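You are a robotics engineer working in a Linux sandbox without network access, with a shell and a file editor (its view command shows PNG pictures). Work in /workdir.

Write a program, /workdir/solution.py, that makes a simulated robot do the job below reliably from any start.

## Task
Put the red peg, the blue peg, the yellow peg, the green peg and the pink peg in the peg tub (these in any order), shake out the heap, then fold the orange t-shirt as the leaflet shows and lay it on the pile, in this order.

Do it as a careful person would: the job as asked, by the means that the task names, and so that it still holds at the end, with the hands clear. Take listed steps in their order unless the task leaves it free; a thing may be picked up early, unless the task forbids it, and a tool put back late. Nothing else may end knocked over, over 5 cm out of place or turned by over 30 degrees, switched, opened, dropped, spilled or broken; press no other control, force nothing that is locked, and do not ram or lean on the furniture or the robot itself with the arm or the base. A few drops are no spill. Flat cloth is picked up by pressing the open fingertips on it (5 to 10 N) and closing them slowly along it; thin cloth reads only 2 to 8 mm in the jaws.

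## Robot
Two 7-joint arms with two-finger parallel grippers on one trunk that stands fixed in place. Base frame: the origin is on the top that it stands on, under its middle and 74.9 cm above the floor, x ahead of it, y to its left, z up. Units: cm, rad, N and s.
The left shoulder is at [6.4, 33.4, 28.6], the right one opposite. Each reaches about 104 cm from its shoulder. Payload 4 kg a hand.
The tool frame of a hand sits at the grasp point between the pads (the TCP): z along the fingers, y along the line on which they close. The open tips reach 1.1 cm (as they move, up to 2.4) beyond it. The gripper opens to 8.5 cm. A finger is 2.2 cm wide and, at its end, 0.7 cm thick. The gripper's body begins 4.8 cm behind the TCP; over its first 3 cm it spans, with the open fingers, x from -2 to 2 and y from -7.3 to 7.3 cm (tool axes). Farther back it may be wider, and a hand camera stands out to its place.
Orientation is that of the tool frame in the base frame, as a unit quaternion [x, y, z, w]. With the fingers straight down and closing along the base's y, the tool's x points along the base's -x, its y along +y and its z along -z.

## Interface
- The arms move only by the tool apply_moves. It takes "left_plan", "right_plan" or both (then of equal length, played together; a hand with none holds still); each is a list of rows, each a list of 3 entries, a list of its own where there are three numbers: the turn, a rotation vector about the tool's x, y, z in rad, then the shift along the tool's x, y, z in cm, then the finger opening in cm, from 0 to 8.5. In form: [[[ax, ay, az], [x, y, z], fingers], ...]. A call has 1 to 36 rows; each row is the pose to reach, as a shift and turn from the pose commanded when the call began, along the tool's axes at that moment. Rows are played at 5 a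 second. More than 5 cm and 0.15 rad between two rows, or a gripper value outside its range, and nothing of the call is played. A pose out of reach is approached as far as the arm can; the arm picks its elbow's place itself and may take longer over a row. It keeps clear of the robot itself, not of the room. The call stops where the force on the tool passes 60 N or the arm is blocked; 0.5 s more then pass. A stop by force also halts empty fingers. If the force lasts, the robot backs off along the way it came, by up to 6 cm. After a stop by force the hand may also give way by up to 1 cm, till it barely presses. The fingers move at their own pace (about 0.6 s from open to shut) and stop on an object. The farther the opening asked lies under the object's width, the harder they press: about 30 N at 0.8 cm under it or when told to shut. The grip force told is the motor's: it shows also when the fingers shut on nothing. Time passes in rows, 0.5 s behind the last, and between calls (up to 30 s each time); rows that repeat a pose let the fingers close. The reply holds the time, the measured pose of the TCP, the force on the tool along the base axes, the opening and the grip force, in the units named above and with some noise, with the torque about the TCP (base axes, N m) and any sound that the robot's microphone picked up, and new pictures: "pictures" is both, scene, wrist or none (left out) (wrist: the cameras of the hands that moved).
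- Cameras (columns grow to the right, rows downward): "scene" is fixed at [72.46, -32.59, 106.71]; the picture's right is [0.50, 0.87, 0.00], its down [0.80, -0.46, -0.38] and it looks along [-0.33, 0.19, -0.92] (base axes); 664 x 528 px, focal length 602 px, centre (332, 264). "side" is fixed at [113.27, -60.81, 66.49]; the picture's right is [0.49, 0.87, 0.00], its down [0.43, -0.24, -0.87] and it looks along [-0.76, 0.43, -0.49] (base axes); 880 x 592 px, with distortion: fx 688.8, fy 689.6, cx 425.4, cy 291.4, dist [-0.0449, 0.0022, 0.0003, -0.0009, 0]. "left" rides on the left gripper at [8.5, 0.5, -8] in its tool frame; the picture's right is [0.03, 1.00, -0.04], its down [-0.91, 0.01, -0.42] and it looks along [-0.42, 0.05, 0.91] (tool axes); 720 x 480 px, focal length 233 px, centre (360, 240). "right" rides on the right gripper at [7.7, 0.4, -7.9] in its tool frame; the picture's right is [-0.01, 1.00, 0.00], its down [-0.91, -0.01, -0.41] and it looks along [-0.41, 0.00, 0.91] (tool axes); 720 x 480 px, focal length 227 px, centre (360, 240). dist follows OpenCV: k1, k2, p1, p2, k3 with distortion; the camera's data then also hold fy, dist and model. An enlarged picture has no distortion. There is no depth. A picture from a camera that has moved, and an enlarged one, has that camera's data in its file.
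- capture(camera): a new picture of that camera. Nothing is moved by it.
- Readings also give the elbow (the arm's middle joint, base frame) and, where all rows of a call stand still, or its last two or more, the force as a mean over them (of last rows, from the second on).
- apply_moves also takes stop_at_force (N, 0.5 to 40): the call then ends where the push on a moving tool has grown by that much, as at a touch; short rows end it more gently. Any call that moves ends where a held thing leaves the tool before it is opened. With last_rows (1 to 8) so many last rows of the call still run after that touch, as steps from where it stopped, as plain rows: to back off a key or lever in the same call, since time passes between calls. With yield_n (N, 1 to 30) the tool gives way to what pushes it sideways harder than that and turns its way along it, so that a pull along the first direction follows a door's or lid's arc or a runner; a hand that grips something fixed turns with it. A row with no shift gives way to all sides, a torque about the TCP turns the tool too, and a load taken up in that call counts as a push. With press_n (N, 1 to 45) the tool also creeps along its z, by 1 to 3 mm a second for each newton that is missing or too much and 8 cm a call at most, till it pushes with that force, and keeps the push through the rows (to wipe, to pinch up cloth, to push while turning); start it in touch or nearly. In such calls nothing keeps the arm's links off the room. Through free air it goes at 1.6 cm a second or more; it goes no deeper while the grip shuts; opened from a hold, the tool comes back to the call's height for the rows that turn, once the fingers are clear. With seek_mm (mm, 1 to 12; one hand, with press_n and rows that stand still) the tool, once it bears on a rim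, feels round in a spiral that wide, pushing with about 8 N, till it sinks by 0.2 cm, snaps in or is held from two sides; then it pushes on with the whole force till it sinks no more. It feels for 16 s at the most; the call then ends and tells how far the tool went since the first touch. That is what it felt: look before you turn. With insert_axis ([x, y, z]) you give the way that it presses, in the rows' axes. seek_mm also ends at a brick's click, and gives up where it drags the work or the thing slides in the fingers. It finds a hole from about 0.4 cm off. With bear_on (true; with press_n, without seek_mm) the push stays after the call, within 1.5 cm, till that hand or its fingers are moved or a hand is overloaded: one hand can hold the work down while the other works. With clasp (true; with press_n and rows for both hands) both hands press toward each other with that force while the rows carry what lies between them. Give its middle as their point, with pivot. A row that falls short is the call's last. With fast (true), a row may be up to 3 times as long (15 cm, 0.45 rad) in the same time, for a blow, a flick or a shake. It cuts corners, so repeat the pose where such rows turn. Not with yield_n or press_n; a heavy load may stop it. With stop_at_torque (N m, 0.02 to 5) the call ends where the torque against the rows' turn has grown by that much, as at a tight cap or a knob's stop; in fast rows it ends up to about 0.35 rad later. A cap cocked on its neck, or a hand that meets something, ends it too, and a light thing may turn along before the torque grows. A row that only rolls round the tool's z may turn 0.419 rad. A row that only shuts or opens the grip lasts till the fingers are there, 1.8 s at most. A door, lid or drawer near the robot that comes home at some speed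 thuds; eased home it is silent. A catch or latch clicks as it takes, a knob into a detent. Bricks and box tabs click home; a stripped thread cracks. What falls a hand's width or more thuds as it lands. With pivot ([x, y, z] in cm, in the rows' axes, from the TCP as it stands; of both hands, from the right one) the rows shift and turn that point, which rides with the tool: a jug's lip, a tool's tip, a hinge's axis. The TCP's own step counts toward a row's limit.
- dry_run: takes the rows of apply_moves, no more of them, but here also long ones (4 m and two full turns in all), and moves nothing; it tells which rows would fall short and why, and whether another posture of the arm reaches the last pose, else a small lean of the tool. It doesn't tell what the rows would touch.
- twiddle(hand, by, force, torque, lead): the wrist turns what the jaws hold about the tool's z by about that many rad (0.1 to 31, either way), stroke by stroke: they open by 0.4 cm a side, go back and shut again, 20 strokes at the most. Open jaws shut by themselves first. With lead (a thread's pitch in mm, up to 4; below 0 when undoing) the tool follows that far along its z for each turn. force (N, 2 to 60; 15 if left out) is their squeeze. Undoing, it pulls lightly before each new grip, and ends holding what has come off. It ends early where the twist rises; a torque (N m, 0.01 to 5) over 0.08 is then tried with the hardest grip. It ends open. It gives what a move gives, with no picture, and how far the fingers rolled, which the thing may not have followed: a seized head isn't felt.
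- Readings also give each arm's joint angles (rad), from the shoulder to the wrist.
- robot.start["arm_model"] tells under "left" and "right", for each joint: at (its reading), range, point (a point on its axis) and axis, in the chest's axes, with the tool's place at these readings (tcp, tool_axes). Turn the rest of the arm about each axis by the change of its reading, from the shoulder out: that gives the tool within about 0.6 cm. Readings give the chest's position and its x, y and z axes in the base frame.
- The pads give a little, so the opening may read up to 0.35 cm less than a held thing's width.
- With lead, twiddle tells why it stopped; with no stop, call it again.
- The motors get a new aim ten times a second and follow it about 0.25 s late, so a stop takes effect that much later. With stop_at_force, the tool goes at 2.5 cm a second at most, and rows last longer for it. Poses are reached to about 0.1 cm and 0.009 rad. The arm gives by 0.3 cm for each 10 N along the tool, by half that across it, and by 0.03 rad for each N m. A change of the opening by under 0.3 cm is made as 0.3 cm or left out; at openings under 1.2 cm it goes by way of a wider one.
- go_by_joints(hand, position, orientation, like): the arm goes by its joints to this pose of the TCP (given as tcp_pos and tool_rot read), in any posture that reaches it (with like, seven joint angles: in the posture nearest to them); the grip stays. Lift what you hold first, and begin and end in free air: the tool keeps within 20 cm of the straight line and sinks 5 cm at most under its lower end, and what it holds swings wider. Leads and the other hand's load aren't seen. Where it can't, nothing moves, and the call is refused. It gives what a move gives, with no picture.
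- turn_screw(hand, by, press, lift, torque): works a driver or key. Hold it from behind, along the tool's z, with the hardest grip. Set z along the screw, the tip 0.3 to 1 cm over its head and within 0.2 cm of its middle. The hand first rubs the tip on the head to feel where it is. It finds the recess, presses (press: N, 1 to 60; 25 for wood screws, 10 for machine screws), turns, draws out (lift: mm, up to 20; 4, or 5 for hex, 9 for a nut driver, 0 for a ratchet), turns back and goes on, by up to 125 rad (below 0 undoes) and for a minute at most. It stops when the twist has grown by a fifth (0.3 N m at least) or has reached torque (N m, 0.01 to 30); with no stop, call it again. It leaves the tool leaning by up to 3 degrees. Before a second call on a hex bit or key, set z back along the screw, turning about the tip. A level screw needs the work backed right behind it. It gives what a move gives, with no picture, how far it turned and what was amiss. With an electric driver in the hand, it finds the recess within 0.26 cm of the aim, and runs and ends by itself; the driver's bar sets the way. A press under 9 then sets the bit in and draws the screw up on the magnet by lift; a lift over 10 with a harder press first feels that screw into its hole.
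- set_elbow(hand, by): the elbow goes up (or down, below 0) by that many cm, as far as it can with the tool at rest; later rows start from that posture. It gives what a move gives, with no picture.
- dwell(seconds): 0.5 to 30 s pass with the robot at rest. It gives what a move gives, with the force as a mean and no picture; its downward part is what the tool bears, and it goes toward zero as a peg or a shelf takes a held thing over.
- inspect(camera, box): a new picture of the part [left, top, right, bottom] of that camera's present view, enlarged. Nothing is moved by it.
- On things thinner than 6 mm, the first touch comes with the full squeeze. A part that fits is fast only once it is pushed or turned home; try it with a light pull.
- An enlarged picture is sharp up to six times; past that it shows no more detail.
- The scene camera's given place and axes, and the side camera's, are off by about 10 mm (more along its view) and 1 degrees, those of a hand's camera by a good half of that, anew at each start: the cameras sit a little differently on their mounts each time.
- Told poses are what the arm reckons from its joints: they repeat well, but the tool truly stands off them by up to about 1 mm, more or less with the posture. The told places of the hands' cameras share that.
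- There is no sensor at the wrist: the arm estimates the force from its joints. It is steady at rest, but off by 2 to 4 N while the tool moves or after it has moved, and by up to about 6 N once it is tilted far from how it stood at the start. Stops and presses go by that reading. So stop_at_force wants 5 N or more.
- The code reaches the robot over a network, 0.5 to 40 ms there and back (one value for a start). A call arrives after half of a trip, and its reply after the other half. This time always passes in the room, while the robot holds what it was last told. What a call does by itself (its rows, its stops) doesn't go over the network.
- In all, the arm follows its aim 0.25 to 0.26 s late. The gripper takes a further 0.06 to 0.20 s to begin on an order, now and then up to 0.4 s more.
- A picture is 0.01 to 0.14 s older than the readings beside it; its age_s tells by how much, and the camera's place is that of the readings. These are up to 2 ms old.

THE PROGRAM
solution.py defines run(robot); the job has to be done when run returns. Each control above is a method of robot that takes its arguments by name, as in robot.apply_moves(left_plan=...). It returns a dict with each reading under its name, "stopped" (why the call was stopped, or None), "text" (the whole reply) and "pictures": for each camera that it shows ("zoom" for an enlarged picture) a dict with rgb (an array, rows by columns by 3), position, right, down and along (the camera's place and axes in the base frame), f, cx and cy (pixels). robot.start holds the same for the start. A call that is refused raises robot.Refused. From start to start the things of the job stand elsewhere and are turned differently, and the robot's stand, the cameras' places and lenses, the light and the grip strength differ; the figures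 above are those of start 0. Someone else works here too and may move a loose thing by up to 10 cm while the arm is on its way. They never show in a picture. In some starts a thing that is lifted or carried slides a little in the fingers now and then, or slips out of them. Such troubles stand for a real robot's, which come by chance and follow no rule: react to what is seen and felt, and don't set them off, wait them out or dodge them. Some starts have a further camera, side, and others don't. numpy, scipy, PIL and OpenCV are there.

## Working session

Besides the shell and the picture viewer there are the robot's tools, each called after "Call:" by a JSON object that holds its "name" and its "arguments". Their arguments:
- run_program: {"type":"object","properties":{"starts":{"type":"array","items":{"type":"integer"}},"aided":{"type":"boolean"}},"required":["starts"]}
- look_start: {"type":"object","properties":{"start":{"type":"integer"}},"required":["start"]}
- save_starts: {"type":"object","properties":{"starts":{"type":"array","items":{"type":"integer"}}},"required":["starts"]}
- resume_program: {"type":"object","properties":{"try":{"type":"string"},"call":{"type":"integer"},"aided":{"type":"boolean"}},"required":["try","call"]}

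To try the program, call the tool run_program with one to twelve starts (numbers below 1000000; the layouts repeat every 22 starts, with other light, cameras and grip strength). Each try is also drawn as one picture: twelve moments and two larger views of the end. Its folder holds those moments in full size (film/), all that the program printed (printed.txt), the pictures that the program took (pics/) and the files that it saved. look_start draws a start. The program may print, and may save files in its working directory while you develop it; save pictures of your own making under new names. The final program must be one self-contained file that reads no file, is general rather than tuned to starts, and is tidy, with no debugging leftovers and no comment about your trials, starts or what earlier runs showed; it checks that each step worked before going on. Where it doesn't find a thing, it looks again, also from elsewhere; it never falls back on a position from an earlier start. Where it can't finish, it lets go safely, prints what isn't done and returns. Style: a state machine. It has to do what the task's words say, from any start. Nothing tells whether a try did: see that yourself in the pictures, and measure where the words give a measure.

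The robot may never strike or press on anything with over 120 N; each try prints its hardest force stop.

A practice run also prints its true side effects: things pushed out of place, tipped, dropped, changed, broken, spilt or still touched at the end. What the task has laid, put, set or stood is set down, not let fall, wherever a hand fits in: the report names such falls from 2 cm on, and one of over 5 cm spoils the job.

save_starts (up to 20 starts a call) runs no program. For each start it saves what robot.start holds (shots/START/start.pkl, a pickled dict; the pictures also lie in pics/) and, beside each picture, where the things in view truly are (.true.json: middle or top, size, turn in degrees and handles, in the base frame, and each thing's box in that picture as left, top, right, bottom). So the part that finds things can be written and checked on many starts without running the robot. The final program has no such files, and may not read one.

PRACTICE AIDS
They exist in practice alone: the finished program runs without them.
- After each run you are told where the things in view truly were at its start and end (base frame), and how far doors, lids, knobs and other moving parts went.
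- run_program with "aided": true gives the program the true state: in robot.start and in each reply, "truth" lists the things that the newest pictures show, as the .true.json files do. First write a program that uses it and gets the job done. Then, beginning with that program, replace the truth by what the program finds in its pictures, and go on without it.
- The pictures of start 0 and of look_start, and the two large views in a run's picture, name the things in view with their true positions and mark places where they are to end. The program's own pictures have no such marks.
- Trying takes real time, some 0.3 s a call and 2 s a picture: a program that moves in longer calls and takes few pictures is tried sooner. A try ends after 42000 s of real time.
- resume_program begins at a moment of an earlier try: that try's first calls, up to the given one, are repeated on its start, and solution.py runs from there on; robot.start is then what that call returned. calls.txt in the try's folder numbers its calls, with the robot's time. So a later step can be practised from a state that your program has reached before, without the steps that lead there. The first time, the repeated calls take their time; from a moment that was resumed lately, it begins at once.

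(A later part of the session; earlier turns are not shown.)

```bash
cd /workdir && cat dev/src/40_cloth.py dev/src/35_layout.py; sed -n 1,90p dev/src/50_job.py
```

```text
# ---------------------------------------------------------------- handling cloth

def uncrossed(angle):
    """The direction from the right hand to the left one, counted so that the arms don't cross on the way to another."""
    return math.pi / 2 + wrap(angle - math.pi / 2)


@dataclass
class Fold:
    """A spot of the cloth, where and how high it is to be let go, and how far the open fingers then stroke on."""
    spot: Spot
    target: np.ndarray
    height: float
    stroke: float


class Cloth:
    """Pinches, lifts, shakes and lays cloth."""

    def __init__(self, arms, room):
        self.arms, self.room = arms, room

    def holds(self, hand, least=0.0):
        return self.arms.grip[hand] == 0 and self.arms.opening(hand) > max(least, 0.08)

    def check_held(self, hands):
        if not all(map(self.holds, hands)):
            raise Trouble("the cloth left the fingers")

    def finger_levels(self, spot):
        """What each open finger would come down on at a spot; where it has no room, that counts as endlessly high."""
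        room = self.room
        corners = np.array([[spot.at + side * reach * spot.inward + edge * across(spot.inward) for edge in (-1.3, 1.3)
                             for reach in (spot.opening / 2, spot.opening / 2 + 1)] for side in (1, -1)])
        free = room.grid.at(room.top, corners) & (norm(corners[..., None, :] - POSTS).min(-1) > 6.0)
        for frame, size in ((room.tub, TUB), (room.leaflet, LEAFLET)):
            free &= (np.abs(frame.local(corners)) > np.add(size, 2) / 2).any(-1)
        return np.where(free, room.surface(corners), np.inf).max(1)

    def level_spot(self, spot, toward=None):
        """The spot, moved inward or toward a point as far as is needed for both fingers to stand on one level."""
        for shift in np.arange(0, 4.6, 0.5):
            moved = replace(spot, at=spot.at + shift * (spot.inward if toward is None else unit(toward - spot.at)))
            first, second = self.finger_levels(moved)
            if first == second < np.inf:
                any_way = (self.finger_levels(replace(moved, inward=across(spot.inward))) == first).all()
                return moved if any_way else replace(moved, slack=min(spot.slack, deg(15)))
        return spot

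    def over_spot(self, spot, height):
        level = np.nan_to_num(self.finger_levels(spot), posinf=self.room.surface(spot.at)).max()
        return Way(xyz(spot.at, level + spot.thickness + height), spot.opening, float(angle_of(spot.inward)), spot.slack,
                   scoop=spot.scoop * spot.inward)

    def pinch(self, spots, then, clearance=12.0):
        """Press the open fingertips on each spot and close them along the cloth."""
        arms = self.arms
        if any(np.isinf(self.finger_levels(spot)).any() for spot in spots.values()):
            raise Trouble("the fingers have no room there")
        presses = {hand: self.over_spot(spot, 0.15) for hand, spot in spots.items()}
        arms.travel({hand: self.over_spot(spot, 5.0) for hand, spot in spots.items()}, clearance,
                    {hand: [presses[hand]] + then[hand] for hand in spots})
        arms.go({hand: [way] for hand, way in presses.items()}, then, pace=(1.8, 0.1), hold=1)
        pressed = {hand: np.r_[spots[hand].at, max(way.at[2], arms.tip(hand)[2] - 0.3), arms.pose(hand)[3:]]
                   for hand, way in presses.items()}
        for attempt in range(3):
            shut = {}
            for hand, pose in pressed.items():
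                jaws = across(along(pose[3]))
                slide = 0.3 * pose[6] * (jaws @ spots[hand].inward) * jaws
                shut[hand] = [pose + [*slide, -0.3 - 0.25 * over(pose[4:6] @ along(pose[3])), 0, 0, 0, -pose[6]]]
            arms.play(shut)
            pressed = {hand: pose + [*(0.7 * spots[hand].inward), -0.25 * (arms.force(hand)[2] < 12), 0, 0, 0, 0.5]
                       for hand, pose in pressed.items() if not self.holds(hand, spots[hand].least * (attempt < 2))}
            if not pressed:
                return
            if attempt < 2:
                arms.play({hand: [pose + [0, 0, 2, 0, 0, 0, 0]] * 3 + [pose] * 2 for hand, pose in pressed.items()})
        raise Trouble("the fingers closed on nothing")

    def let_go(self, hands, opening=4.0, strokes=None):
        """Open the fingers, stroke on with them to turn the pinched edge over if `strokes` tells so, and lift them."""
        arms = self.arms
        arms.nudge({hand: 0.1 * UP for hand in hands}, grip=opening)
        ends = {hand: Way(arms.tip(hand) + xyz(strokes[hand] if strokes else (0, 0), 0.0), opening, arms.pose(hand)[3] + math.pi / 2,
                          tilt=deg(63), cant=deg(56), lean=arms.pose(hand)[4:6]) for hand in hands}
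        if strokes:
            arms.go({hand: [end] for hand, end in ends.items()}, pace=(1.6, 0.1))
        arms.go({hand: [replace(end, at=end.at + 7 * UP, slack=deg(15))] for hand, end in ends.items()})

    def swing(self, fold):
        """The ways of a pinched edge as it is folded over; the last one is the end of the stroke."""
        spot, target, room = fold.spot, fold.target, self.room
        start, level, landing = spot.bite, room.surface(spot.at), room.surface(target) + fold.height
        t = np.array([0.17, 0.35, 0.55, 0.78, 1.0])
        share = 0.3 * (1 - np.cos(math.pi * t)) + 0.4 * t
        arc = xyz(start + share[:, None] * (target - start),
                  level + share * (landing - level) + (0.36 * norm(target - start) + 0.5) * np.sin(math.pi * t))
        return [Way(point, 0.0, float(angle_of(spot.inward)), min(spot.slack + deg(15), deg(90)), deg(56), deg(48), rigid=2.0)
                for point in (*arc, xyz(target + self.free_stroke(target, spot.inward, fold.stroke), landing))]

    def free_stroke(self, start, direction, most):
        """As much of a stroke as keeps the fingers off the things on the table."""
        lengths = np.arange(0, most + 0.1, 0.5)
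        free = self.room.grid.at(self.room.clear, start[:2] + (lengths[:, None] + 2.0) * direction) > 2.0
        return lengths[np.logical_and.accumulate(free)].max(initial=0.0) * direction

    def folders(self, folds):
        """The cost of making these folds at once, and which hand is to make which."""
        choices = []
        for hands in itertools.permutations(HANDS, len(folds)):
            ways = {hand: [self.over_spot(fold.spot, 0.0), *self.swing(fold)[2::3]] for hand, fold in zip(hands, folds)}
            choices.append((self.arms.cost(ways), dict(zip(hands, folds))))
        return min(choices, key=lambda choice: choice[0])

    def fold(self, folds):
        ways = {hand: self.swing(fold) for hand, fold in folds.items()}
        self.pinch({hand: fold.spot for hand, fold in folds.items()}, ways)
        self.lay(ways, 3.5, (3.2, 0.13))

    def lay(self, ways, opening, pace=STEADY):
        """Carry the cloth through all ways but the last, let go of it and stroke on to the last."""
        self.arms.go({hand: path[:-1] for hand, path in ways.items()}, {hand: path[-1:] for hand, path in ways.items()}, pace=pace)
        self.check_held(ways)
        self.let_go(ways, opening, {hand: path[-1].at - path[-2].at for hand, path in ways.items()})

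    def line(self):
        """The middle of the two hands, the direction from the right to the left one, and their distance."""
        left, right = (self.arms.tip(hand) for hand in HANDS)
        return (left + right) / 2, float(angle_of(left - right)), float(norm(left - right))

    @staticmethod
    def abreast(start, *stops):
        """Both hands' ways through stops given like `line`, with the arms never crossing."""
        stops = [np.r_[middle, uncrossed(angle), span] for middle, angle, span in (start, *stops)]
        ways = {hand: [] for hand in HANDS}
        for a, b in zip(stops, stops[1:]):
            count = max(1, math.ceil(norm(b[:3] - a[:3]) / 22), math.ceil(abs(b[3] - a[3]) / deg(25)))
            for stop, hand in itertools.product(np.linspace(a, b, count + 1)[1:], HANDS):
                ways[hand].append(Way(stop[:3] + SIDE[hand] * xyz(along(stop[3]) * stop[4] / 2, 0.0), turn=(b[3] - a[3]) / count))
        return ways

    def stretch(self, widest):
        """Draw the hands apart till the cloth is taut."""
        middle, angle, span = self.line()
        if widest > span + 1:
            self.arms.go(self.abreast(self.line(), (middle, angle, widest)), pace=(1.2, 0.1), stop_at_force=6)
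        self.check_held(HANDS)
        return self.line()[2] - 1.2

    def shake(self, hands, direction, size, times):
        beat = size * np.array([[*direction, -1.0], [*direction, -1.0], [0, 0, 0], [0, 0, 0]])
        self.arms.nudge({hand: np.tile(beat, (times, 1)) for hand in hands}, pace=(14.0, 0.44))
        self.check_held(hands)


STAND_OFF, CLASP = 2.8, 14


@dataclass
class Tray:
    """A board with a load, which is slid over the table between the flat sides of the shut fingers."""
    arms: Arms
    name: str                   # the names of its own frame and of its load's in the room
    load: str
    size: tuple
    load_size: tuple
    top: float
    board: Frame = field(default_factory=lambda: Frame(np.zeros(2), 0.0))       # in its own frame
    home: Frame = None
    came_from: Frame = None

    @property
    def frame(self):
        return getattr(self.arms.room, self.name)

    def things(self, frame):
        """Its own frame and its load's if it stood in that frame, or nowhere if that is None."""
        return {self.load: frame and frame.placed(self.frame.seen(getattr(self.arms.room, self.load))), self.name: frame}

    def stands_at(self, frame):
        for name, thing in self.things(frame).items():
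            setattr(self.arms.room, name, thing)
        self.arms.room.update()

    def holds(self):
        """The pairs of points, in its own frame, at which the left and the right hand could clasp the board."""
        for axis, side, offset in itertools.product((0, 1), (1, -1), (-1, 0, 1)):
            out, beside = np.eye(2)[axis], np.eye(2)[1 - axis]
            reach = offset * min(self.size[1 - axis] / 2 - 3.5, 9.5)
            yield self.board.world(reach * beside + np.outer([side, -side], out) * (self.size[axis] / 2 + 1.0))

    def on_the_way(self, shift, turn, share):
        """Where the board is, and its angle, after a share of a slide, which bows away from the robot."""
        bow = np.minimum(np.abs(shift), (7.0, 0.0)) / 2 * math.sin(math.pi * share)
        return self.frame.origin + share * shift + bow, self.frame.angle + share * turn

    def stands(self, avoid=()):
        """Places round the board's, and the cost of sliding it to each without meeting certain points."""
        x, y, turn = (a.ravel() for a in np.mgrid[-42:43:3, -42:43:3, -90:91:15])
        start = Places(self.frame.origin, self.frame.angle)
        halfway, stands = (Places(*self.on_the_way(np.c_[x, y], np.radians(turn), share)) for share in (0.5, 1))
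        outline, room = Frame(np.zeros(2), 0.0).corners(np.add(self.size, 4)), self.arms.room
        cost = 0.4 * np.min([sum(pair_strain(p.at(left + out * (left - right)), p.at(right + out * (right - left)))
                                 for p in (start, stands) for out in (0, 0.45)) for left, right in self.holds()], 0)
        with room.as_if(**self.things(None)):
            cost += 2 * sum(places.crowding(room, outline, (4.0, 4.0)) for places in (stands, halfway))
        cost += 0.3 * over(2.5, np.min([room.grid.at(room.inland, stands.at(corner)) for corner in outline], 0))
        cost += 3 * over(8.0, room.grid.at(room.inland, stands.at(self.frame.local(getattr(room, self.load).origin))))
        cost += 10 * over(18.0, stands.origin[:, 0])
        cost += 100 * (np.minimum(stands.gap(self.size, avoid), halfway.gap(self.size, avoid)) < 2.5)
        return stands, np.where(np.hypot(x, y) + np.abs(turn) > 0, cost + 1.0 + 0.03 * np.hypot(x, y) + 0.025 * np.abs(turn), 0)

    def ways(self, hold, frames, gap=0.0, height=0.05):
        out, turns = unit(hold[0] - hold[1]), np.diff([frame.angle for frame in (frames[0], *frames)])
        return {hand: [Way(xyz(frame.world(point + SIDE[hand] * gap * out), self.arms.room.table + height), 0.0,
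                           frame.angle + angle_of(out) + math.pi / 2, deg(15), deg(6), deg(56), turn=turn, lean=np.zeros(2),
                           beside=(self.things(frame)[self.load], self.load_size, self.top), rigid=2.0 * (gap < STAND_OFF))
                       for frame, turn in zip(frames, turns)] for hand, point in zip(HANDS, hold)}

    def above(self, hold, frame):
        return {hand: replace(path[0], tilt=deg(42)) for hand, path in self.ways(hold, [frame], STAND_OFF, 10.5).items()}

    def plan(self, goal):
        """The cost of sliding the board to a goal, the best hold for it and the frames on the way."""
        room, start, costs = self.arms.room, self.frame, []
        shift, turn = goal.origin - start.origin, wrap(goal.angle - start.angle)
        frames = [Frame(*self.on_the_way(shift, turn, share))
                  for share in np.linspace(0, 1, 2 + int(max(abs(turn) / deg(12), norm(shift) / 7)))]
        likely = sorted(self.holds(), key=lambda hold: sum(pair_strain(*xyz(f.world(hold), 0.0)) for f in (start, goal)))
        with room.as_if(**self.things(None)):
            level = room.grid.depth(room.floor + room.heights == 0)
            for hold in likely[:4]:
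                first, slide, last = self.above(hold, start), self.ways(hold, frames, 1.5), self.above(hold, frames[-1])
                ways = {hand: [first[hand], *slide[hand], last[hand]] for hand in HANDS}
                spare = room.grid.at(level, np.array([way.at for path in ways.values() for way in path])).min()
                costs.append(self.arms.plan(ways, False)[1] + 4 * over(2.5, spare))
        return min(costs), likely[np.argmin(costs)], frames

    def slide(self, goal):
        arms = self.arms
        _, hold, frames = self.plan(goal)
        self.home, self.came_from = self.home or self.frame, self.frame
        beside, onward = self.ways(hold, frames[:1], STAND_OFF), self.ways(hold, frames, 0.5)
        with arms.room.as_if(**self.things(None)):
            arms.travel(self.above(hold, self.frame), 16.0, {hand: beside[hand] + onward[hand] for hand in HANDS})
            arms.go(beside, onward, pace=GENTLE)
            poses = arms.plan(onward)[0]
            arms.play({hand: path[:1] for hand, path in poses.items()}, (1.2, 0.1))
            arms.play({hand: path[:1] for hand, path in poses.items()}, hold=4, clasp=True, press_n=CLASP)
            clasped = self.feel(hold, self.frame.angle)
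            for k, frame in enumerate(frames[1:], 1):
                clasped = clasped and self.push(hold, frame, {hand: path[k] for hand, path in poses.items()})
            outward = unit(np.subtract(*self.frame.world(hold)))
            arms.nudge({hand: xyz(2.3 * SIDE[hand] * outward, 0.6) for hand in HANDS}, pace=GENTLE)
            beside = self.ways(hold, [self.frame], STAND_OFF, 0.6)
            arms.go({hand: [*beside[hand], way] for hand, way in self.above(hold, self.frame).items()})
        if not clasped:
            raise Trouble("the hands did not hold the board")

    def push(self, hold, frame, poses):
        """Slide the clasped board a short way, with the fingertips just on the table; returns whether they are still on it."""
        arms, ends = self.arms, {}
        turned = unit(np.subtract(*frame.world(hold))) - unit(np.subtract(*self.frame.world(hold)))
        for hand, pose in poses.items():
            tip = arms.tip(hand)
            sink = max(np.clip(0.03 * (7 - arms.force(hand)[2]), -0.4, 0.2), min(1.5 * (tip[2] - pose[2] - 0.15), 0.5))
            give = 0.35 * SIDE[hand] * turned @ along(azimuth(hand, tip))       # an arm that is pushed outward rises
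            end = np.r_[frame.world(self.frame.local(tip[:2])), tip[2] - sink - give, pose[3:]]
            ends[hand] = [arms.pose(hand) - [0, 0, sink, 0, 0, 0, 0], end]
        try:
            arms.play(ends, (1.4, 0.06), hold=1, clasp=True, press_n=CLASP)
            for hand in HANDS:
                arms.raise_elbow(hand)
        finally:
            clasped = self.feel(hold, frame.angle)
        return clasped

    def feel(self, hold, angle):
        """Note where the board stands between the hands, turned to about that angle; returns whether they are on it."""
        left, right = ((tcp + 2.0 * axes[:, 2])[:2] for tcp, axes in map(self.arms.tool, HANDS))
        angle += wrap(angle_of(left - right) - angle_of(hold[0] - hold[1]) - angle)
        self.stands_at(Frame(Frame((left + right) / 2, angle).world(-hold.mean(0)), angle))
        return abs(norm(left - right) - norm(hold[0] - hold[1])) < 1.8

    def home_stand(self):
        """Where the board and a load that has shifted on it are as near to their first places as both can be."""
        return self.home.placed(Frame(-self.board.origin / 2, -self.board.angle / 2))

    def slide_home(self):
        """Slide the board back to where it stood, or only turn it if it has more than one hold's turn to go."""
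        turn = self.frame.seen(self.home_stand()).angle
        self.slide(self.home_stand() if abs(turn) < deg(100) else replace(self.frame, angle=self.frame.angle + turn / 2))

    def is_home(self, within):
        return not self.home or self.frame.near(self.home_stand(), within, deg(4 * within))



FOLDED, CARRY = (22.3, 18.0), 6.8
ANOTHER_LAY, CRAMPED = 3.0, 12.0


class Layout:
    """Where the shirt is best folded, and where the pile should stand while the shirt is laid on it.

    A side of 1 means that the left hand works on the left of the frame in question.
    """

    def __init__(self, room, pile):
        self.room, self.pile = room, pile
        self.stands = self.pile_stands(30)
        places = Places.roomy(room, OUTLINE)
        cost = self.folding(places) + places.crowding(room, OUTLINE)
        self.benches = {side: places.best(cost + places.two_hands(HEM, side) + places.two_hands((42, 14), side, 44))
                        for side in (1, -1)}
        self.cost, bench = min(self.benches.values(), key=lambda bench: bench[0])
        self.middle = bench.world((20, 0))

    def pile_stands(self, count, avoid=()):
        """Good places to slide the pile to without meeting certain points, with their cost and the hands' side there."""
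        stands, sliding = self.pile.stands(avoid)
        laying = {side: sum(stands.two_hands((v, CARRY), side, z) for v, z in ((14, 30), (-9, 6))) for side in (1, -1)}
        return [(cost, stand, side) for side in laying for cost, stand in stands.few(sliding + 2 * laying[side], count)]

    def in_the_way(self, stand, points):
        """How far the pile would run into these points (the last axis but one) on its way to a stand."""
        pile = self.room.pile
        frames = (stand, Frame((stand.origin + pile.origin) / 2, (stand.angle + pile.angle) / 2))
        depth = np.max([(np.add(PILE_BOARD, 5) / 2 - np.abs(f.local(points))).min(-1).max(-1) for f in frames], 0)
        return over(depth) * (not stand.near(pile))

    def folding(self, places, outline=OUTLINE):
        """The cost of folding the shirt in these frames and of taking it to the pile from there."""
        cost = places.crowding(self.room, outline)
        for point, mirror in itertools.product((HEM, SHOULDER_TIP), (1, MIRROR)):
            cost += 0.5 * places.one_hand(point * mirror, (point[0], 0))
        cost += sum(0.3 * over(5.0, self.room.grid.at(self.room.clear, places.at((45, left)))) ** 2 for left in (CARRY, -CARRY))
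        cost += 2 * np.min([places.two_hands((1, 6), s) + places.two_hands((36, 6), s) for s in (1, -1)], 0)
        packet = np.stack([places.at(p)[:, :2] for p in itertools.product((18, 30, 42), (-10, 0, 10))], 1)
        lifting = {side: 2 * places.two_hands((20, CARRY), -side) for side in (1, -1)}
        return cost + np.min([more + lifting[side] + 2 * self.in_the_way(stand, packet)
                              + 1.5 * np.abs(wrap(stand.angle + math.pi - places.angle)) for more, stand, side in self.stands], 0)

    def moving_on(self, places):
        """The cost of taking the shirt by its hem from these frames to a better one, and of folding it there."""
        return ANOTHER_LAY + np.min([places.two_hands(HEM, side) + cost for side, (cost, _) in self.benches.items()], 0)

    def spreading(self, places):
        return np.minimum(self.folding(places), self.moving_on(places))

# ---------------------------------------------------------------- the job

# How far ahead in its frame, and how high, the hands are while hanging cloth is laid down.
LAY_BY_HEM = ((42.5, 46), (42.5, 38), (39.5, 32), (6.5, 2.2), (1.5, 1.0))
LAY_BY_SHOULDERS = ((0, 44), (0, 36), (3, 30), (32, 2.2), (37, 1.0))
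LAY_ON_PILE = ((14.6, 25), (14.6, 21), (10.1, 17.7), (-4.7, 4.2), (-7.7, 1.2), (-12.7, 1.2))
LAY_BY_DIAGONAL = ((27, 34), (27, 24), (4, 2.5), (0, 1.5))
LAY_BY_ONE_END = ((40, 52), (40, 44), (3, 5), (0, 2))
COLLAR_ON_PILE = np.array([(11.3, 5.1), (11.3, -5.1)])
FOLDINGS = 4
UNREADABLE = (ValueError, IndexError, cv2.error)        # raised where a picture lacks what is to be measured in it
TUB_SLOTS = ((-3.4, 0.0), (3.4, 0.0), (0.0, 0.0), (-1.7, 1.0), (1.7, 1.0))


class Job:
    """The state machine. Each state is a method that does one step, checks it and returns the next state."""

    def __init__(self, robot):
        self.room = Room()
        self.arms = Arms(robot, self.room)
        self.eyes = Eyes(self.arms)
        self.cloth = Cloth(self.arms, self.room)
        self.pile = Tray(self.arms, "pile", "pile", PILE_BOARD, PILE, PILE_TOP)
        self.board = Tray(self.arms, "board", "tub", PEG_BOARD, TUB, TUB_TOP)
        self.undone = ["put the pegs in the tub", "shake out the heap", "fold the t-shirt", "lay it neatly on the pile"]
        self.fallback = self.survey
        self.visits = {}
        self.views = []
        self.stowed, self.peg_places = 0, []
        self.pegs = self.peg = self.peg_in_hand = None
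        self.shirt = self.laid = self.frame = self.layout = self.cover = self.after_pile = None
        self.widest = 0.0
        self.stands_tried = []

    def run(self):
        state = self.survey
        while state:
            try:
                state = state()
            except (Trouble, *UNREADABLE) as trouble:
                print(f"{state.__name__}: {trouble}")
                remedies = ((self.recover, 16), (self.give_up, 1), (self.stop, 3))
                state = next((remedy for remedy, most in remedies if self.again(remedy.__name__, most)), None)
        if self.undone:
            print("Not done: " + "; ".join(self.undone))

    def again(self, what, most):
        """Count an attempt at something; false once there have been more than `most`."""
        self.visits[what] = self.visits.get(what, 0) + 1
        return self.visits[what] <= most

    def done(self, *steps):
        self.undone = [step for step in self.undone if step not in steps]

    # ---- getting out of trouble

    def recover(self):
        self.clear_hands()
        return self.fallback

    def give_up(self):
        self.fallback, self.after_pile = self.stop, self.return_board
        self.clear_hands()
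        return self.return_pile

    def stop(self):
        self.fallback = self.stop
        self.clear_hands()

    def clear_hands(self):
        """Set down whatever is held, open the fingers and take both hands to their rests."""
        arms, room = self.arms, self.room
        full = [hand for hand in HANDS if arms.grip[hand] < 2 and arms.opening(hand) > arms.grip[hand] + 0.08
                and arms.tip(hand)[2] > room.highest(arms.tip(hand), 1.0) + 2.5]
        if full and self.again("set down", 2):
            tips = np.array([arms.tip(hand) for hand in full])
            shifts = room.grid.xy[::2, ::2].reshape(-1, 2) - tips[:, :2].mean(0)
            cost = norm(shifts) + sum(5 * strain(hand, tip + xyz(shifts, 0.0))
                                      + 9 * over(10.0, room.grid.at(np.minimum(room.clear, room.inland), tip[:2] + shifts))
                                      for hand, tip in zip(full, tips))
            places = tips[:, :2] + shifts[np.argmin(cost)]
            arms.go({hand: [Way(xyz(place, z), arms.grip[hand]) for z in (max(tips[:, 2].max(), room.table + 8), room.table + 7)]
                     for hand, place in zip(full, places)})
            arms.nudge({hand: (room.surface(place) + 0.6 - arms.tip(hand)[2]) * UP for hand, place in zip(full, places)},
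                       pace=(0.5, 0.1), stop_at_force=7)
        self.visits["set down"] = 0
        arms.nudge({hand: 0.3 * UP for hand in HANDS}, grip=2.8)
        if self.again("go to rest", 3):
            if any(norm(arms.tip(hand) - REST[hand]) > 2 for hand in HANDS) and self.visits["go to rest"] != 2:
                arms.part()
```

```bash
cd /workdir && ls tools dev; cat /tmp/c.py; cat tools/rebuild.py; ls runs | tail -5; ls runs/049* | head -30
```

```text
dev:
aid1.py
base0.py
bed.py
cap.py
cap2.py
cap3.py
e1.py
e10.py
e11.py
e12.py
e13.py
e14.py
e15.py
e16.py
e17.py
e18.py
e19.py
e2.py
e20.py
e3.py
e4.py
e5.py
e6.py
e7.py
e8.py
e8b.py
e9.py
hang.py
hooks.py
rooms
src
style.py
upto_pegs.py

tools:
bed.py
blank.py
boardcheck.py
calls.py
cam.py
carry.py
chain.py
cl.sh
colours.py
dbg.py
dry.py
ed.py
ends.py
expo.py
fake.py
fan.py
final.py
gain.py
gaps.py
last.py
layreg.py
lays.py
lb.py
leaf.py
lg.py
mkrooms.py
montage.py
moved.py
mr.py
names.py
neck.py
outl.py
ov.py
pegcheck.py
percheck.py
pick.py
pilecheck.py
piles.py
pinches.py
pk.py
raw.py
rebuild.py
regress.py
rep.sh
seat.py
seq.py
skew.py
skew2.py
slides.py
slip.py
st.sh
state.py
strips.py
styles.py
surv.py
survp.py
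swjump.py
tmp.py
tones.py
tr.py
truth.py
widths.py
zs.py
import sys; sys.path.insert(0,'/workdir/tools')
from rebuild import *
np.set_printoptions(suppress=True,linewidth=200)
CASES=[(48,156,-0.2,267,270,'FAIL'),(48,156,-0.2,412,415,'ok'),(49,169,-0.5,242,246,'FAIL'),(49,169,-0.5,420,423,'ok'),(49,172,-0.6,282,286,'FAIL'),(49,172,-0.6,432,435,'FAIL'),(49,172,-0.6,601,604,'ok'),(49,172,-0.6,895,898,'askew'),(49,178,-0.2,249,252,'askew')]
for run,s,tab,pn,zn,tag in CASES:
    t=Try(run,s,tab); j=t.j; p=t.pile(pn); sh=t.shirt(zn)
    fr,size=sh.rectangle(sh.grid.rectangle(sh.mask)[0].angle)
    L=fr.local(sh.points)
    if fr.ahead[1]>0: fr.angle+=math.pi
    j.frame=sh.rectangle(fr.angle)[0]
    c,side=j.carrying(p); spots=j.closed_end(-side); ways=j.carry(spots,p)
    j.room.top[:]=True
    try: j.cloth.pinch(spots,ways,15.0)
    except S.Trouble as e: print(s,zn,e,j.frame,j.room.tub,j.room.leaflet); continue
    poses,worst,gap=j.arms.route(ways,{}); poses={h:np.vstack([j.arms.pose(h),poses[h]]) for h in poses}; t0=t.rb.t; j.arms.play({h:poses[h][1:-5] for h in poses},(3.0,0.12),hold=2); tag+=' T%.1f'%(t.rb.t-t0)
    print(s,zn,tag,'pile',p.origin.round(0),round(math.degrees(p.angle)),'shirt',j.frame.origin.round(0),round(math.degrees(j.frame.angle)),'cost %.1f worst %.1f gap %.1f'%(c,worst,gap))
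    st={h:S.Stances(h,poses[h],0.0,j.room) for h in S.HANDS}; G=st['left'].gaps(st['right'])
    for k in range(len(G)):
        o=''
        for h in S.HANDS:
            P=poses[h][k]; tcp,ax=S.tool_of(P); w=tcp-31*ax[:,2]
            o+=f" {h[0]}{P[:3].round(0).astype(int)} h{math.degrees(P[3]):.0f} l{np.degrees(P[4:6]).round(0).astype(int)} span{S.norm(w-S.SHOULDER[h]):.0f} c{st[h].cost[k]:.1f}"
        if k-len(G)<-5 and 'ok' not in tag or 'askew' in tag and k-len(G) in(-4,-2): print('    ',o,'gap %.1f'%G[k])
"""rebuild the state of a final-build try from its pictures"""
import sys,json,math; sys.path.insert(0,'/workdir/tools')
from fake import *
def picture(run,s,n):
    f=glob.glob(f'/workdir/runs/{run:03d}_start{s}/pics/{n:03d}_*.png')[0]
    p=json.load(open(f[:-4]+'.json')); p['rgb']=cv2.imread(f)[...,::-1].copy(); return p,f[:-4].split('_')[-1]
def numbers(run,s): return [int(os.path.basename(f)[:3]) for f in sorted(glob.glob(f'/workdir/runs/{run:03d}_start{s}/pics/*.png')) if not os.path.basename(f).startswith('000')]
class Try:
    def __init__(t,run,s,table):
        t.run,t.s=run,s; t.rb=Fake(); j=t.j=S.Job(t.rb); r=j.room; N=numbers(run,s)
        for h in S.HANDS: j.arms.grip[h]=4.0; j.arms.unwind(h,[*S.REST[h],S.azimuth(h,S.REST[h]),0,0])
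        c=f'/tmp/try_{run}_{s}.pkl'
        if os.path.exists(c):
            d,j.eyes.tint,j.eyes.error=pickle.load(open(c,'rb')); r.__dict__.update(d)
        else:
            j.views=[S.View(*picture(run,s,n)) for n in N[:6]]; j.eyes.balance(j.views); j.eyes.calibrate(j.views); r.survey(j.views); r.table=table
            v=t.view(N[6]); r.tub=S.find_tub(v,r) or r.tub; r.board=S.find_board(v,r,r.board) or r.board; r.update()
            pickle.dump((r.__dict__,j.eyes.tint,j.eyes.error),open(c,'wb'))
    def view(t,n):
        p,h=picture(t.run,t.s,n); return S.View(p,h).balanced(t.j.eyes.tint[h]).corrected(t.j.eyes.error)
    def aim(t,v):
        h,w=v.rgb.shape[:2]; ray=np.r_[(np.array([w/2,h/2])-v.centre)/v.focal,1]@v.axes; return (v.position+ray*(0-v.position[2])/ray[2])[:2]
    def shirt(t,n,height=0.8):
        p=t.view(n-1); z=S.View(picture(t.run,t.s,n)[0],p.hand).corrected(t.j.eyes.error); c=t.aim(z); r=t.j.room
        z.balanced_like(p,S.xyz(S.Frame(c,0.).corners((26,26)),r.table))
        t.j.shirt=S.Shirt(z,r,S.Grid(S.Frame(c,0.),(72,72),0.125),height); return t.j.shirt
    def pile(t,n):
        v=t.view(n); r=t.j.room; p=S.find_pile(v,r,S.Frame(v.position[:2],0.))
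        if p: r.pile=p; r.update()
        return p
049_start175
049_start176
049_start177
049_start178
049_start179
runs/049_start168:
calls.txt
film
film.png
pics
printed.txt
solution.py

runs/049_start169:
calls.txt
film
film.png
pics
printed.txt
solution.py

runs/049_start170:
calls.txt
film
film.png
pics
printed.txt
solution.py

runs/049_start171:
calls.txt
film
film.png
pics
printed.txt
```

```bash
cd /workdir && cat dev/src/30_shirt.py; cat dev/hooks.py; cat dev/cap3.py
```

```text
# ---------------------------------------------------------------- the shirt

# The flat shirt in its own frame: from the middle of the hem toward the collar, and to the left.
HEM, ARMPIT, LOWER_CUFF, CUFF, SHOULDER_TIP, NECK = (
    np.array(p) for p in ((0, 15.6), (25.3, 15.6), (24.2, 18.3), (33.3, 23.0), (37.8, 15.4), (41.8, 5.4)))
MIRROR = np.array([1.0, -1.0])
HALF_OUTLINE = np.array([HEM, ARMPIT, LOWER_CUFF, CUFF, SHOULDER_TIP, (39.8, 9.0), NECK, (40.3, 2.0)])
OUTLINE = np.concatenate([HALF_OUTLINE, HALF_OUTLINE[::-1] * MIRROR])
BODY = np.array([HEM, SHOULDER_TIP, SHOULDER_TIP * MIRROR, HEM * MIRROR])
DIAGONAL = 51.0


def walk(polygon, step):
    """Points at even steps round a polygon, and the way inward from each."""
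    closed = np.r_[polygon, polygon[:1]]
    gone = np.r_[0, np.cumsum(norm(np.diff(closed, axis=0)))]
    points = np.stack([np.interp(np.arange(0, gone[-1], step), gone, c) for c in closed.T], -1)
    forward = unit(np.roll(points, -1, 0) - np.roll(points, 1, 0))
    return points, across(forward) * np.sign((across(points) * forward).sum())


RIM, RIM_INWARD = walk(OUTLINE, 1.0)
RIM_HEM = RIM[:, 0] < 0.1
RIM_STITCHED = RIM_HEM | (np.abs(RIM[:, 1]) > LOWER_CUFF[1]) & (RIM[:, 0] < CUFF[0])


@dataclass
class Spot:
    """A place to pinch the cloth, and the way into the cloth from there."""
    at: np.ndarray
    inward: np.ndarray
    opening: float = 4.2
    slack: float = deg(90)
    thickness: float = 0.0      # how high the pressed cloth holds the fingers
    scoop: float = 0.0          # how far the hand leans for the outer finger to get under a thick edge
    least: float = 0.0          # how thick the pinch has to be to hold all layers

    @property
    def bite(self):
        """Where the fingers meet."""
        return self.at + 0.3 * self.opening * self.inward


class Shirt:
    """The shirt as it lies in one view."""

    def __init__(self, view, room, grid, height=0.5):
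        self.grid = grid
        self.tones = view.sample(xyz(grid.xy, room.table + height))
        allowed = room.grid.at((room.heights <= FULL_PILE_TOP) & (room.inland > -0.5), grid.xy)
        if room.leaflet:
            allowed &= ~grid.box(room.leaflet, np.subtract(LEAFLET, 3))
        eye, above = view.position[:2], view.position[2] - room.table
        maybe_floor = room.grid.at(room.inland < 0.5, eye + (grid.xy - eye) * above / (above - height))
        orange = grid.opened(orange_cells(grid, redness(self.tones) * allowed * (1 - 0.21 * maybe_floor)), 0.3)
        parts = grid.blobs(grid.closed(orange, 0.5), 60)
        self.found = bool(parts)
        if self.found:
            redder, bluer, lighter = cv2.split(self.tones - np.nanmedian(self.tones[parts[0]], 0))
            yellow = (redder < -0.15) & (bluer < -0.12) & (lighter > 0.2) & (self.tones[..., 1] < -0.18)
            self.sun = yellow & allowed & grid.closed(parts[0], 4.0)
            self.mask = ndimage.binary_fill_holes(grid.blobs(grid.closed(parts[0] | self.sun, 0.5), 60)[0])
            self.points, self.face_up = grid.xy[self.mask], grid.area(self.sun) > 3
            self.centre, self.area = self.points.mean(0), grid.area(self.mask)
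            edge = cv2.findContours(self.mask.astype(np.uint8), cv2.RETR_EXTERNAL, cv2.CHAIN_APPROX_NONE)[0][0]
            self.outline = grid.place(edge[:, 0, ::-1])

    def stitching(self, points, inward):
        """How clearly a line of stitches runs beside the outline at each of its points, from 0 to 1."""
        depths, beside = np.arange(0.5, 2.5, 0.1), np.arange(-1.5, 1.6, 0.25)
        patch = points[:, None, None] + depths[:, None, None] * inward[:, None, None] + beside[:, None] * across(inward)[:, None, None]
        light = ndimage.uniform_filter1d(np.nan_to_num(self.grid.at(self.tones[..., 2], patch)).mean(2), 3, 0, mode="wrap")
        groove = np.minimum(light[:, :-8], light[:, 8:]) - light[:, 4:-4]
        return np.clip((groove.max(1) - 0.025) / 0.035, 0, 1) * (np.ptp(light, axis=1) < 0.22)

    def match(self):
        """The frame in which the flat shirt's rim follows the most of this outline, and how well at each point."""
        points, inward = walk(ndimage.gaussian_filter1d(self.outline, 3, 0, mode="wrap"), 1.0)
        stitched, grid = self.stitching(points, inward), Grid(Frame(self.centre, 0.0), (90, 90), 0.5)
        nearest = cKDTree(points).query(grid.xy)[1]
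        angle = (angle_of(inward[::3])[:, None] - angle_of(RIM_INWARD)).ravel()

        def turned(local):
            return local[..., :1] * along(angle)[:, None] + local[..., 1:] * across(along(angle))[:, None]

        origin = np.repeat(points[::3], len(RIM), 0) - turned(np.tile(RIM, (len(points[::3]), 1))[:, None])[:, 0]
        for spread, count in ((1.5, 300), (1.2, 100), (1.0, 30), (0.9, 10), (0.9, 1)):
            arm = turned(RIM)
            near = grid.at(nearest, origin[:, None] + arm)
            gap = points[near] - origin[:, None] - arm
            follows = np.exp(-0.5 * (norm(gap) / spread) ** 2) * over((inward[near] * turned(RIM_INWARD)).sum(-1)) ** 4
            astray = norm(origin + 21 * along(angle) - self.centre)
            score = (follows * np.where(RIM_STITCHED, 0.5 + 1.5 * stitched[near], 1 - 0.6 * stitched[near])).sum(1) - astray
            best = np.argsort(-score)[:count]
            normal, weight = inward[near[best]], follows[best]
            slopes = np.dstack([normal, (across(arm[best]) * normal).sum(-1)])
            step = np.linalg.solve(np.einsum("hn,hni,hnj->hij", weight, slopes, slopes) + np.eye(3),
                                   np.einsum("hn,hni->hi", weight * (gap[best] * normal).sum(-1), slopes)[..., None])[..., 0]
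            origin, angle = origin[best] + step[:, :2], angle[best] + step[:, 2]
        return Frame(origin[0], float(angle[0])), weight[0]

    def spot(self, point, inset=1.6):
        """A pinch a little way in from a point of the outline."""
        inward = unit(self.points[norm(self.points - point) < 5].mean(0) - point)
        return Spot(point + inset * inward, inward)

    def farthest(self, point):
        return self.outline[np.argmax(norm(self.outline - point))]

    def nearest(self, point):
        return self.outline[np.argmin(norm(self.outline - point))]

    def collar(self, frame):
        """The two tips of the collar, in the shirt's frame."""
        local = frame.local(self.outline)
        return np.array([local[np.argmax(local[:, 0] - 0.05 * (local[:, 1] - side * NECK[1]) ** 2)] for side in (1, -1)])

    def neckline(self, frame):
        """The same for the folded shirt, where they are the ends of the widest hollow ahead."""
        hull = cv2.convexHull(frame.local(self.outline).astype(np.float32))[:, 0].astype(float)
        widest = np.argmax(hull[:, 1] - np.roll(hull[:, 1], 1))
        return hull[[widest, widest - 1]]

    def sleeves(self, frame):
        """How far the shorter sleeve stands out from the body."""
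        local = frame.local(self.outline)
        left = local[local[:, 0] > LOWER_CUFF[0], 1]
        return min(left.max(initial=0.0), -left.min(initial=0.0)) - ARMPIT[1]

    def covers(self, frame, ahead, left):
        """The share of a stretch of a frame that lies under the cloth."""
        return self.grid.at(self.mask, frame.world(list(itertools.product(range(*ahead), range(*left))))).mean()

    def outermost(self, direction):
        return self.outline[np.argmax(self.outline @ direction)]

    def corners(self, frame, angle):
        """The outermost points at that angle to the left and to the right of a frame's direction."""
        return np.array([self.outermost(along(frame.angle + side * angle)) for side in (1, -1)])

    def edge(self, start, direction):
        """Where the cloth ends on the way from a point within it."""
        ray = start + np.arange(0, 40, 0.1)[:, None] * direction
        return ray[np.argmin(self.grid.at(self.mask, ray))]

    def rear_corner(self, frame, side):
        """The point of the edge behind a frame that lies a finger's width in from its left (1) or right (-1) end."""
        rear = frame.local(self.edge(frame.origin, -frame.ahead))[0]
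        half = side * frame.local(self.edge(frame.world((rear + 3.5, 0)), side * frame.left))[1]
        return self.edge(frame.world((rear + 3.5, side * np.clip(half - 1.7, 5.8, 7.6))), -frame.ahead)

    def rectangle(self, angle):
        """The rectangle that follows the straight parts of the outline, pointing about that way, and its size."""
        frame = Frame(self.centre, angle + wrap(self.grid.rectangle(self.mask)[0].angle - angle, math.pi / 2))
        for _ in range(2):
            spans = np.linspace(-0.33, 0.33, 9)[:, None] * np.ptp(frame.local(self.outline), axis=0)
            left, right = (frame.local([self.edge(frame.world((v, 0)), s * frame.left) for v in spans[:, 0]]) for s in (1, -1))
            top, bottom = (frame.local([self.edge(frame.world((0, u)), s * frame.ahead) for u in spans[:, 1]]) for s in (1, -1))
            high, low = np.array([top[:, 0].max(), left[:, 1].mean()]), np.array([bottom[:, 0].mean(), right[:, 1].mean()])
            frame = Frame(frame.world((high + low) / 2), frame.angle + np.polyfit(*(left + right).T, 1)[0])
        return frame, high - low

    def sticks_out(self, frame, size):
        """How far the cloth stands out beyond a rectangle."""
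        return (np.abs(frame.local(self.outline)) - size / 2).max()


class Places:
    """Many frames on the table, so that the costs of all can be worked out at once."""

    def __init__(self, origin, angle):
        self.origin, self.angle = np.reshape(origin, (-1, 2)), np.ravel(angle)
        self.ahead = along(self.angle)

    @classmethod
    def roomy(cls, room, outline):
        """The frames within reach in which cloth of this outline has the most room."""
        xy = room.grid.xy[::2, ::2][((room.clear > 0) & (room.inland > 0))[::2, ::2]]
        xy = xy[(xy[:, 0] > 0) & (norm(xy) < 96)]
        every = cls(np.repeat(xy, 36, 0), np.tile(np.radians(np.arange(0, 360, 10)), len(xy)))
        cost = every.crowding(room, outline) + sum(every.one_hand(point) for point in outline[::len(outline) // 4])
        best = np.argsort(cost)[:4000]
        return cls(every.origin[best], every.angle[best])

    def at(self, local, height=0.0):
        return xyz(self.origin + local[0] * self.ahead + local[1] * across(self.ahead), height)

    def crowding(self, room, outline, borne=None):
        """The cost of too little room for an outline, of which the table has to bear all but the cuffs, or just its middle."""
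        borne = np.array(borne or (np.inf, 19.0 if outline is OUTLINE else np.inf))
        things = 0.2 * over(3.0, room.clear) ** 2 + 2.0 * over(1.5, room.clear) + 0.03 * over(7.0, room.clear) + 0.4 * room.floor
        edge = 0.2 * over(2.5, room.inland) ** 2 + 0.03 * over(7.0, room.inland)
        rim = walk(outline, 5.0)[0]
        return sum(room.grid.at(things, self.at(p)) + room.grid.at(edge, self.at(np.clip(p, -borne, borne)))
                   for p in [*rim, *(rim[::3] + rim.mean(0)) / 2, rim.mean(0)])

    def gap(self, size, points):
        """How far a rectangle in each frame stays from all of these points."""
        offsets = np.reshape(points, (-1, 1, 2)) - self.origin
        local = np.stack([(offsets * axis).sum(-1) for axis in (self.ahead, across(self.ahead))], -1)
        return norm(over(np.abs(local), np.divide(size, 2))).min(0, initial=99.0)

    def one_hand(self, *points):
        return np.min([sum(strain(hand, self.at(p)) for p in points) for hand in HANDS], 0)

    def two_hands(self, local, side, height=0.0):
        """The strain with the left hand at a local point, mirrored if `side` is -1, and the right one opposite."""
        return pair_strain(self.at((local[0], side * local[1]), height), self.at((local[0], -side * local[1]), height))

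    def frame(self, k):
        return Frame(self.origin[k], float(self.angle[k]))

    def best(self, cost):
        return float(np.min(cost)), self.frame(np.argmin(cost))

    def few(self, cost, count):
        """The best frames that differ from each other, with their costs."""
        cost = np.array(cost, float)
        for _ in range(count):
            least, frame = self.best(cost)
            yield least, frame
            cost[norm(self.origin - frame.origin) / 7 + np.abs(wrap(self.angle - frame.angle)) / deg(28) < 1] += 1000



# ======== development hooks
import os, time, pickle, traceback, builtins
_lf = open("log.txt", "a"); _t0 = time.time(); _S = {"n": 0, "truth": {}, "t": 0, "pic": 0, "job": None}
def print(*a, **k):
    _lf.write(" ".join(str(x) for x in a) + "\n"); _lf.flush()
def _r(v, n=1): return np.round(np.asarray(v, float), n).tolist()
def _short(t):
    for a, b in (("the force on the tool changed by as much as was asked; the commanded pose now lies on the row's line, as far along as the tool got", "TOUCH"), (", approached as far as the arm can", ""), (" (1 is at the shoulder)", ""), ("; the commanded pose is now the measured one", ""), (" (the readings are from after the stop)", "")): t = t.replace(a, b)
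    return t
_call = Arms.call
def _logged(self, control, **kw):
    _S["n"] += 1
    try: rep = _call(self, control, **kw)
    except Trouble as e:
        print("   REFUSED", control, e); raise
    _S["t"] = self.now["t"]
    if "truth" in rep:
        tr = rep["truth"]; tr = tr["things"] if isinstance(tr, dict) else tr
        for x in tr: _S["truth"][x["name"]] = dict(x, call=_S["n"])
    rows = len(kw.get("left_plan") or kw.get("right_plan") or [])
    o = f"   c{_S['n']} [{time.time()-_t0:.0f}s] t={self.now['t']} {control[:7]}{rows or ''}"
    for h in HANDS:
        if h + "_plan" in kw or kw.get("hand") == h:
            p = self.pose(h)
            o += f" {h[0].upper()}{_r(p[:3])} h{math.degrees(p[3]):.0f} l{_r(np.degrees(p[4:6]),0)} o{self.opening(h)} F{_r(self.force(h),0)} sw{self.swivel(h):.0f}".replace(", ", ",").replace(".0,", ",").replace(".0]", "]")
    extra = [l for l in rep["text"].split("\n") if not l.startswith(("t:", "left_", "right_", "chest", "left joints", "right joints", "taken", "truth", "stops so far")) and "times; it has" not in l]
    if extra and control == "apply_moves": o += " !! " + _short(" / ".join(extra))[:200] + f" qL{self.now['left_joint angles']} qR{self.now['right_joint angles']}" * ("reach" in rep["text"])
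    if control in ("capture", "inspect"):
        _S["pic"] += 1; pic = dict(next(iter(rep["pictures"].values())))
        pic["rgb"] = cv2.imencode(".jpg", np.asarray(pic["rgb"], np.uint8)[..., ::-1], [cv2.IMWRITE_JPEG_QUALITY, 97, cv2.IMWRITE_JPEG_SAMPLING_FACTOR, cv2.IMWRITE_JPEG_SAMPLING_FACTOR_444])[1]
        pickle.dump(dict(pic=pic, hand=kw["camera"], truth=_S["truth"], state=_S.get("state"), zoom=control == "inspect", mem=_memory()), open(f"p{_S['n']:03d}.pkl", "wb"))
        sh = _S["truth"].get("orange t-shirt")
        if sh and control == "inspect": o += f" # open {sh['lies_open']} top {sh['top_z']} own {[_r(c[:2],0) for c in sh['own_corners']]} neck {_r(sh['neck'],0)}"
    print(o)
    return rep
Arms.call = _logged
def _plain(v): return ("F", v.origin, v.angle) if isinstance(v, Frame) else v
def _memory():
    j = _S["job"]
    if j is None: return None
    r = j.room
    return dict(room={k: _plain(getattr(r, k)) for k in ("table", "leaflet", "pile", "board", "tub", "heap")}, top=np.packbits(r.top), bare=np.packbits(r.bare),
                error=j.eyes.error, tint=j.eyes.tint, grip=dict(j.arms.grip),
                job={k: _plain(v) for k, v in vars(j).items() if k not in ("room", "arms", "eyes", "cloth", "views", "shirt", "peg", "pegs", "fallback", "layout", "pile", "board", "stands_tried") and not callable(v)})
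def _wrap_state(name):
    f = getattr(Job, name)
    def g(self, *a, **k):
        _S["state"] = name; print(f"== {name} t={_S['t']} c{_S['n']}")
        out = f(self, *a, **k)
        if name in ("survey", "touch_table", "study_pile"): print("   room", {k: (_r(v.origin), round(math.degrees(v.angle))) if isinstance(v, Frame) else v for k, v in vars(self.room).items() if k in ("table", "leaflet", "pile", "board", "tub", "heap")})
        if name == "make_room": print("   bench", {s: (round(c, 1), _r(f.origin), round(math.degrees(f.angle))) for s, (c, f) in self.layout.benches.items()})
        if name in ("see_pile",): t = _S["truth"].get("folded cream t-shirt", {}); print("   pile", _r(self.room.pile.origin), round(math.degrees(self.room.pile.angle), 1), "true", t.get("centre"), t.get("yaw"))
        return out
    g.__name__ = name; setattr(Job, name, g)
for _n, _f in list(vars(Job).items()):
    if callable(_f) and not isinstance(_f, staticmethod) and _n not in ("__init__", "run", "again", "look", "see_shirt", "carry", "closed_end", "carrying", "done", "good_enough", "on_pile", "corner_spot", "put_back", "in_tub", "see_tray", "tries", "collar_pull", "overhang", "pull_shoulder") and not _n.startswith("_"): _wrap_state(_n)
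Job.measures = property(None, lambda self, m: print(f"   M c{_S['n']}", _S.get("state"), " ".join(f"{k}={float(v):.3g}" if abs(float(v)) < 100 else f"{k}={v:.0f}" for k, v in m.items()), "at", _r(self.frame.origin, 0), round(math.degrees(self.frame.angle)) % 360, "open", _S["truth"].get("orange t-shirt", {}).get("lies_open")))
_plan = Arms.plan
def _lplan(self, ways, from_here=True):
    t = time.process_time(); out = _plan(self, ways, from_here)
    if from_here and out[1] > 5: print(f"   plan worst {out[1]:.1f} {time.process_time()-t:.2f}s", {h: [_r(w.at, 0) for w in ws if w] for h, ws in ways.items()} if out[1] > 15 else "")
    return out
Arms.plan = _lplan
def run(robot):
    try:
        _S["job"] = job = Job(robot)
        job.run()
    except Exception:
        print(traceback.format_exc())
    print(f"END t={_S['t']} real={time.time()-_t0:.0f} cpu={time.process_time():.0f}")


# ======== development cap
_logged2 = Arms.call
def _capped(self, control, **kw):
    if _S["t"] > 850: raise RuntimeError("CAP")
    return _logged2(self, control, **kw)
Arms.call = _capped
```

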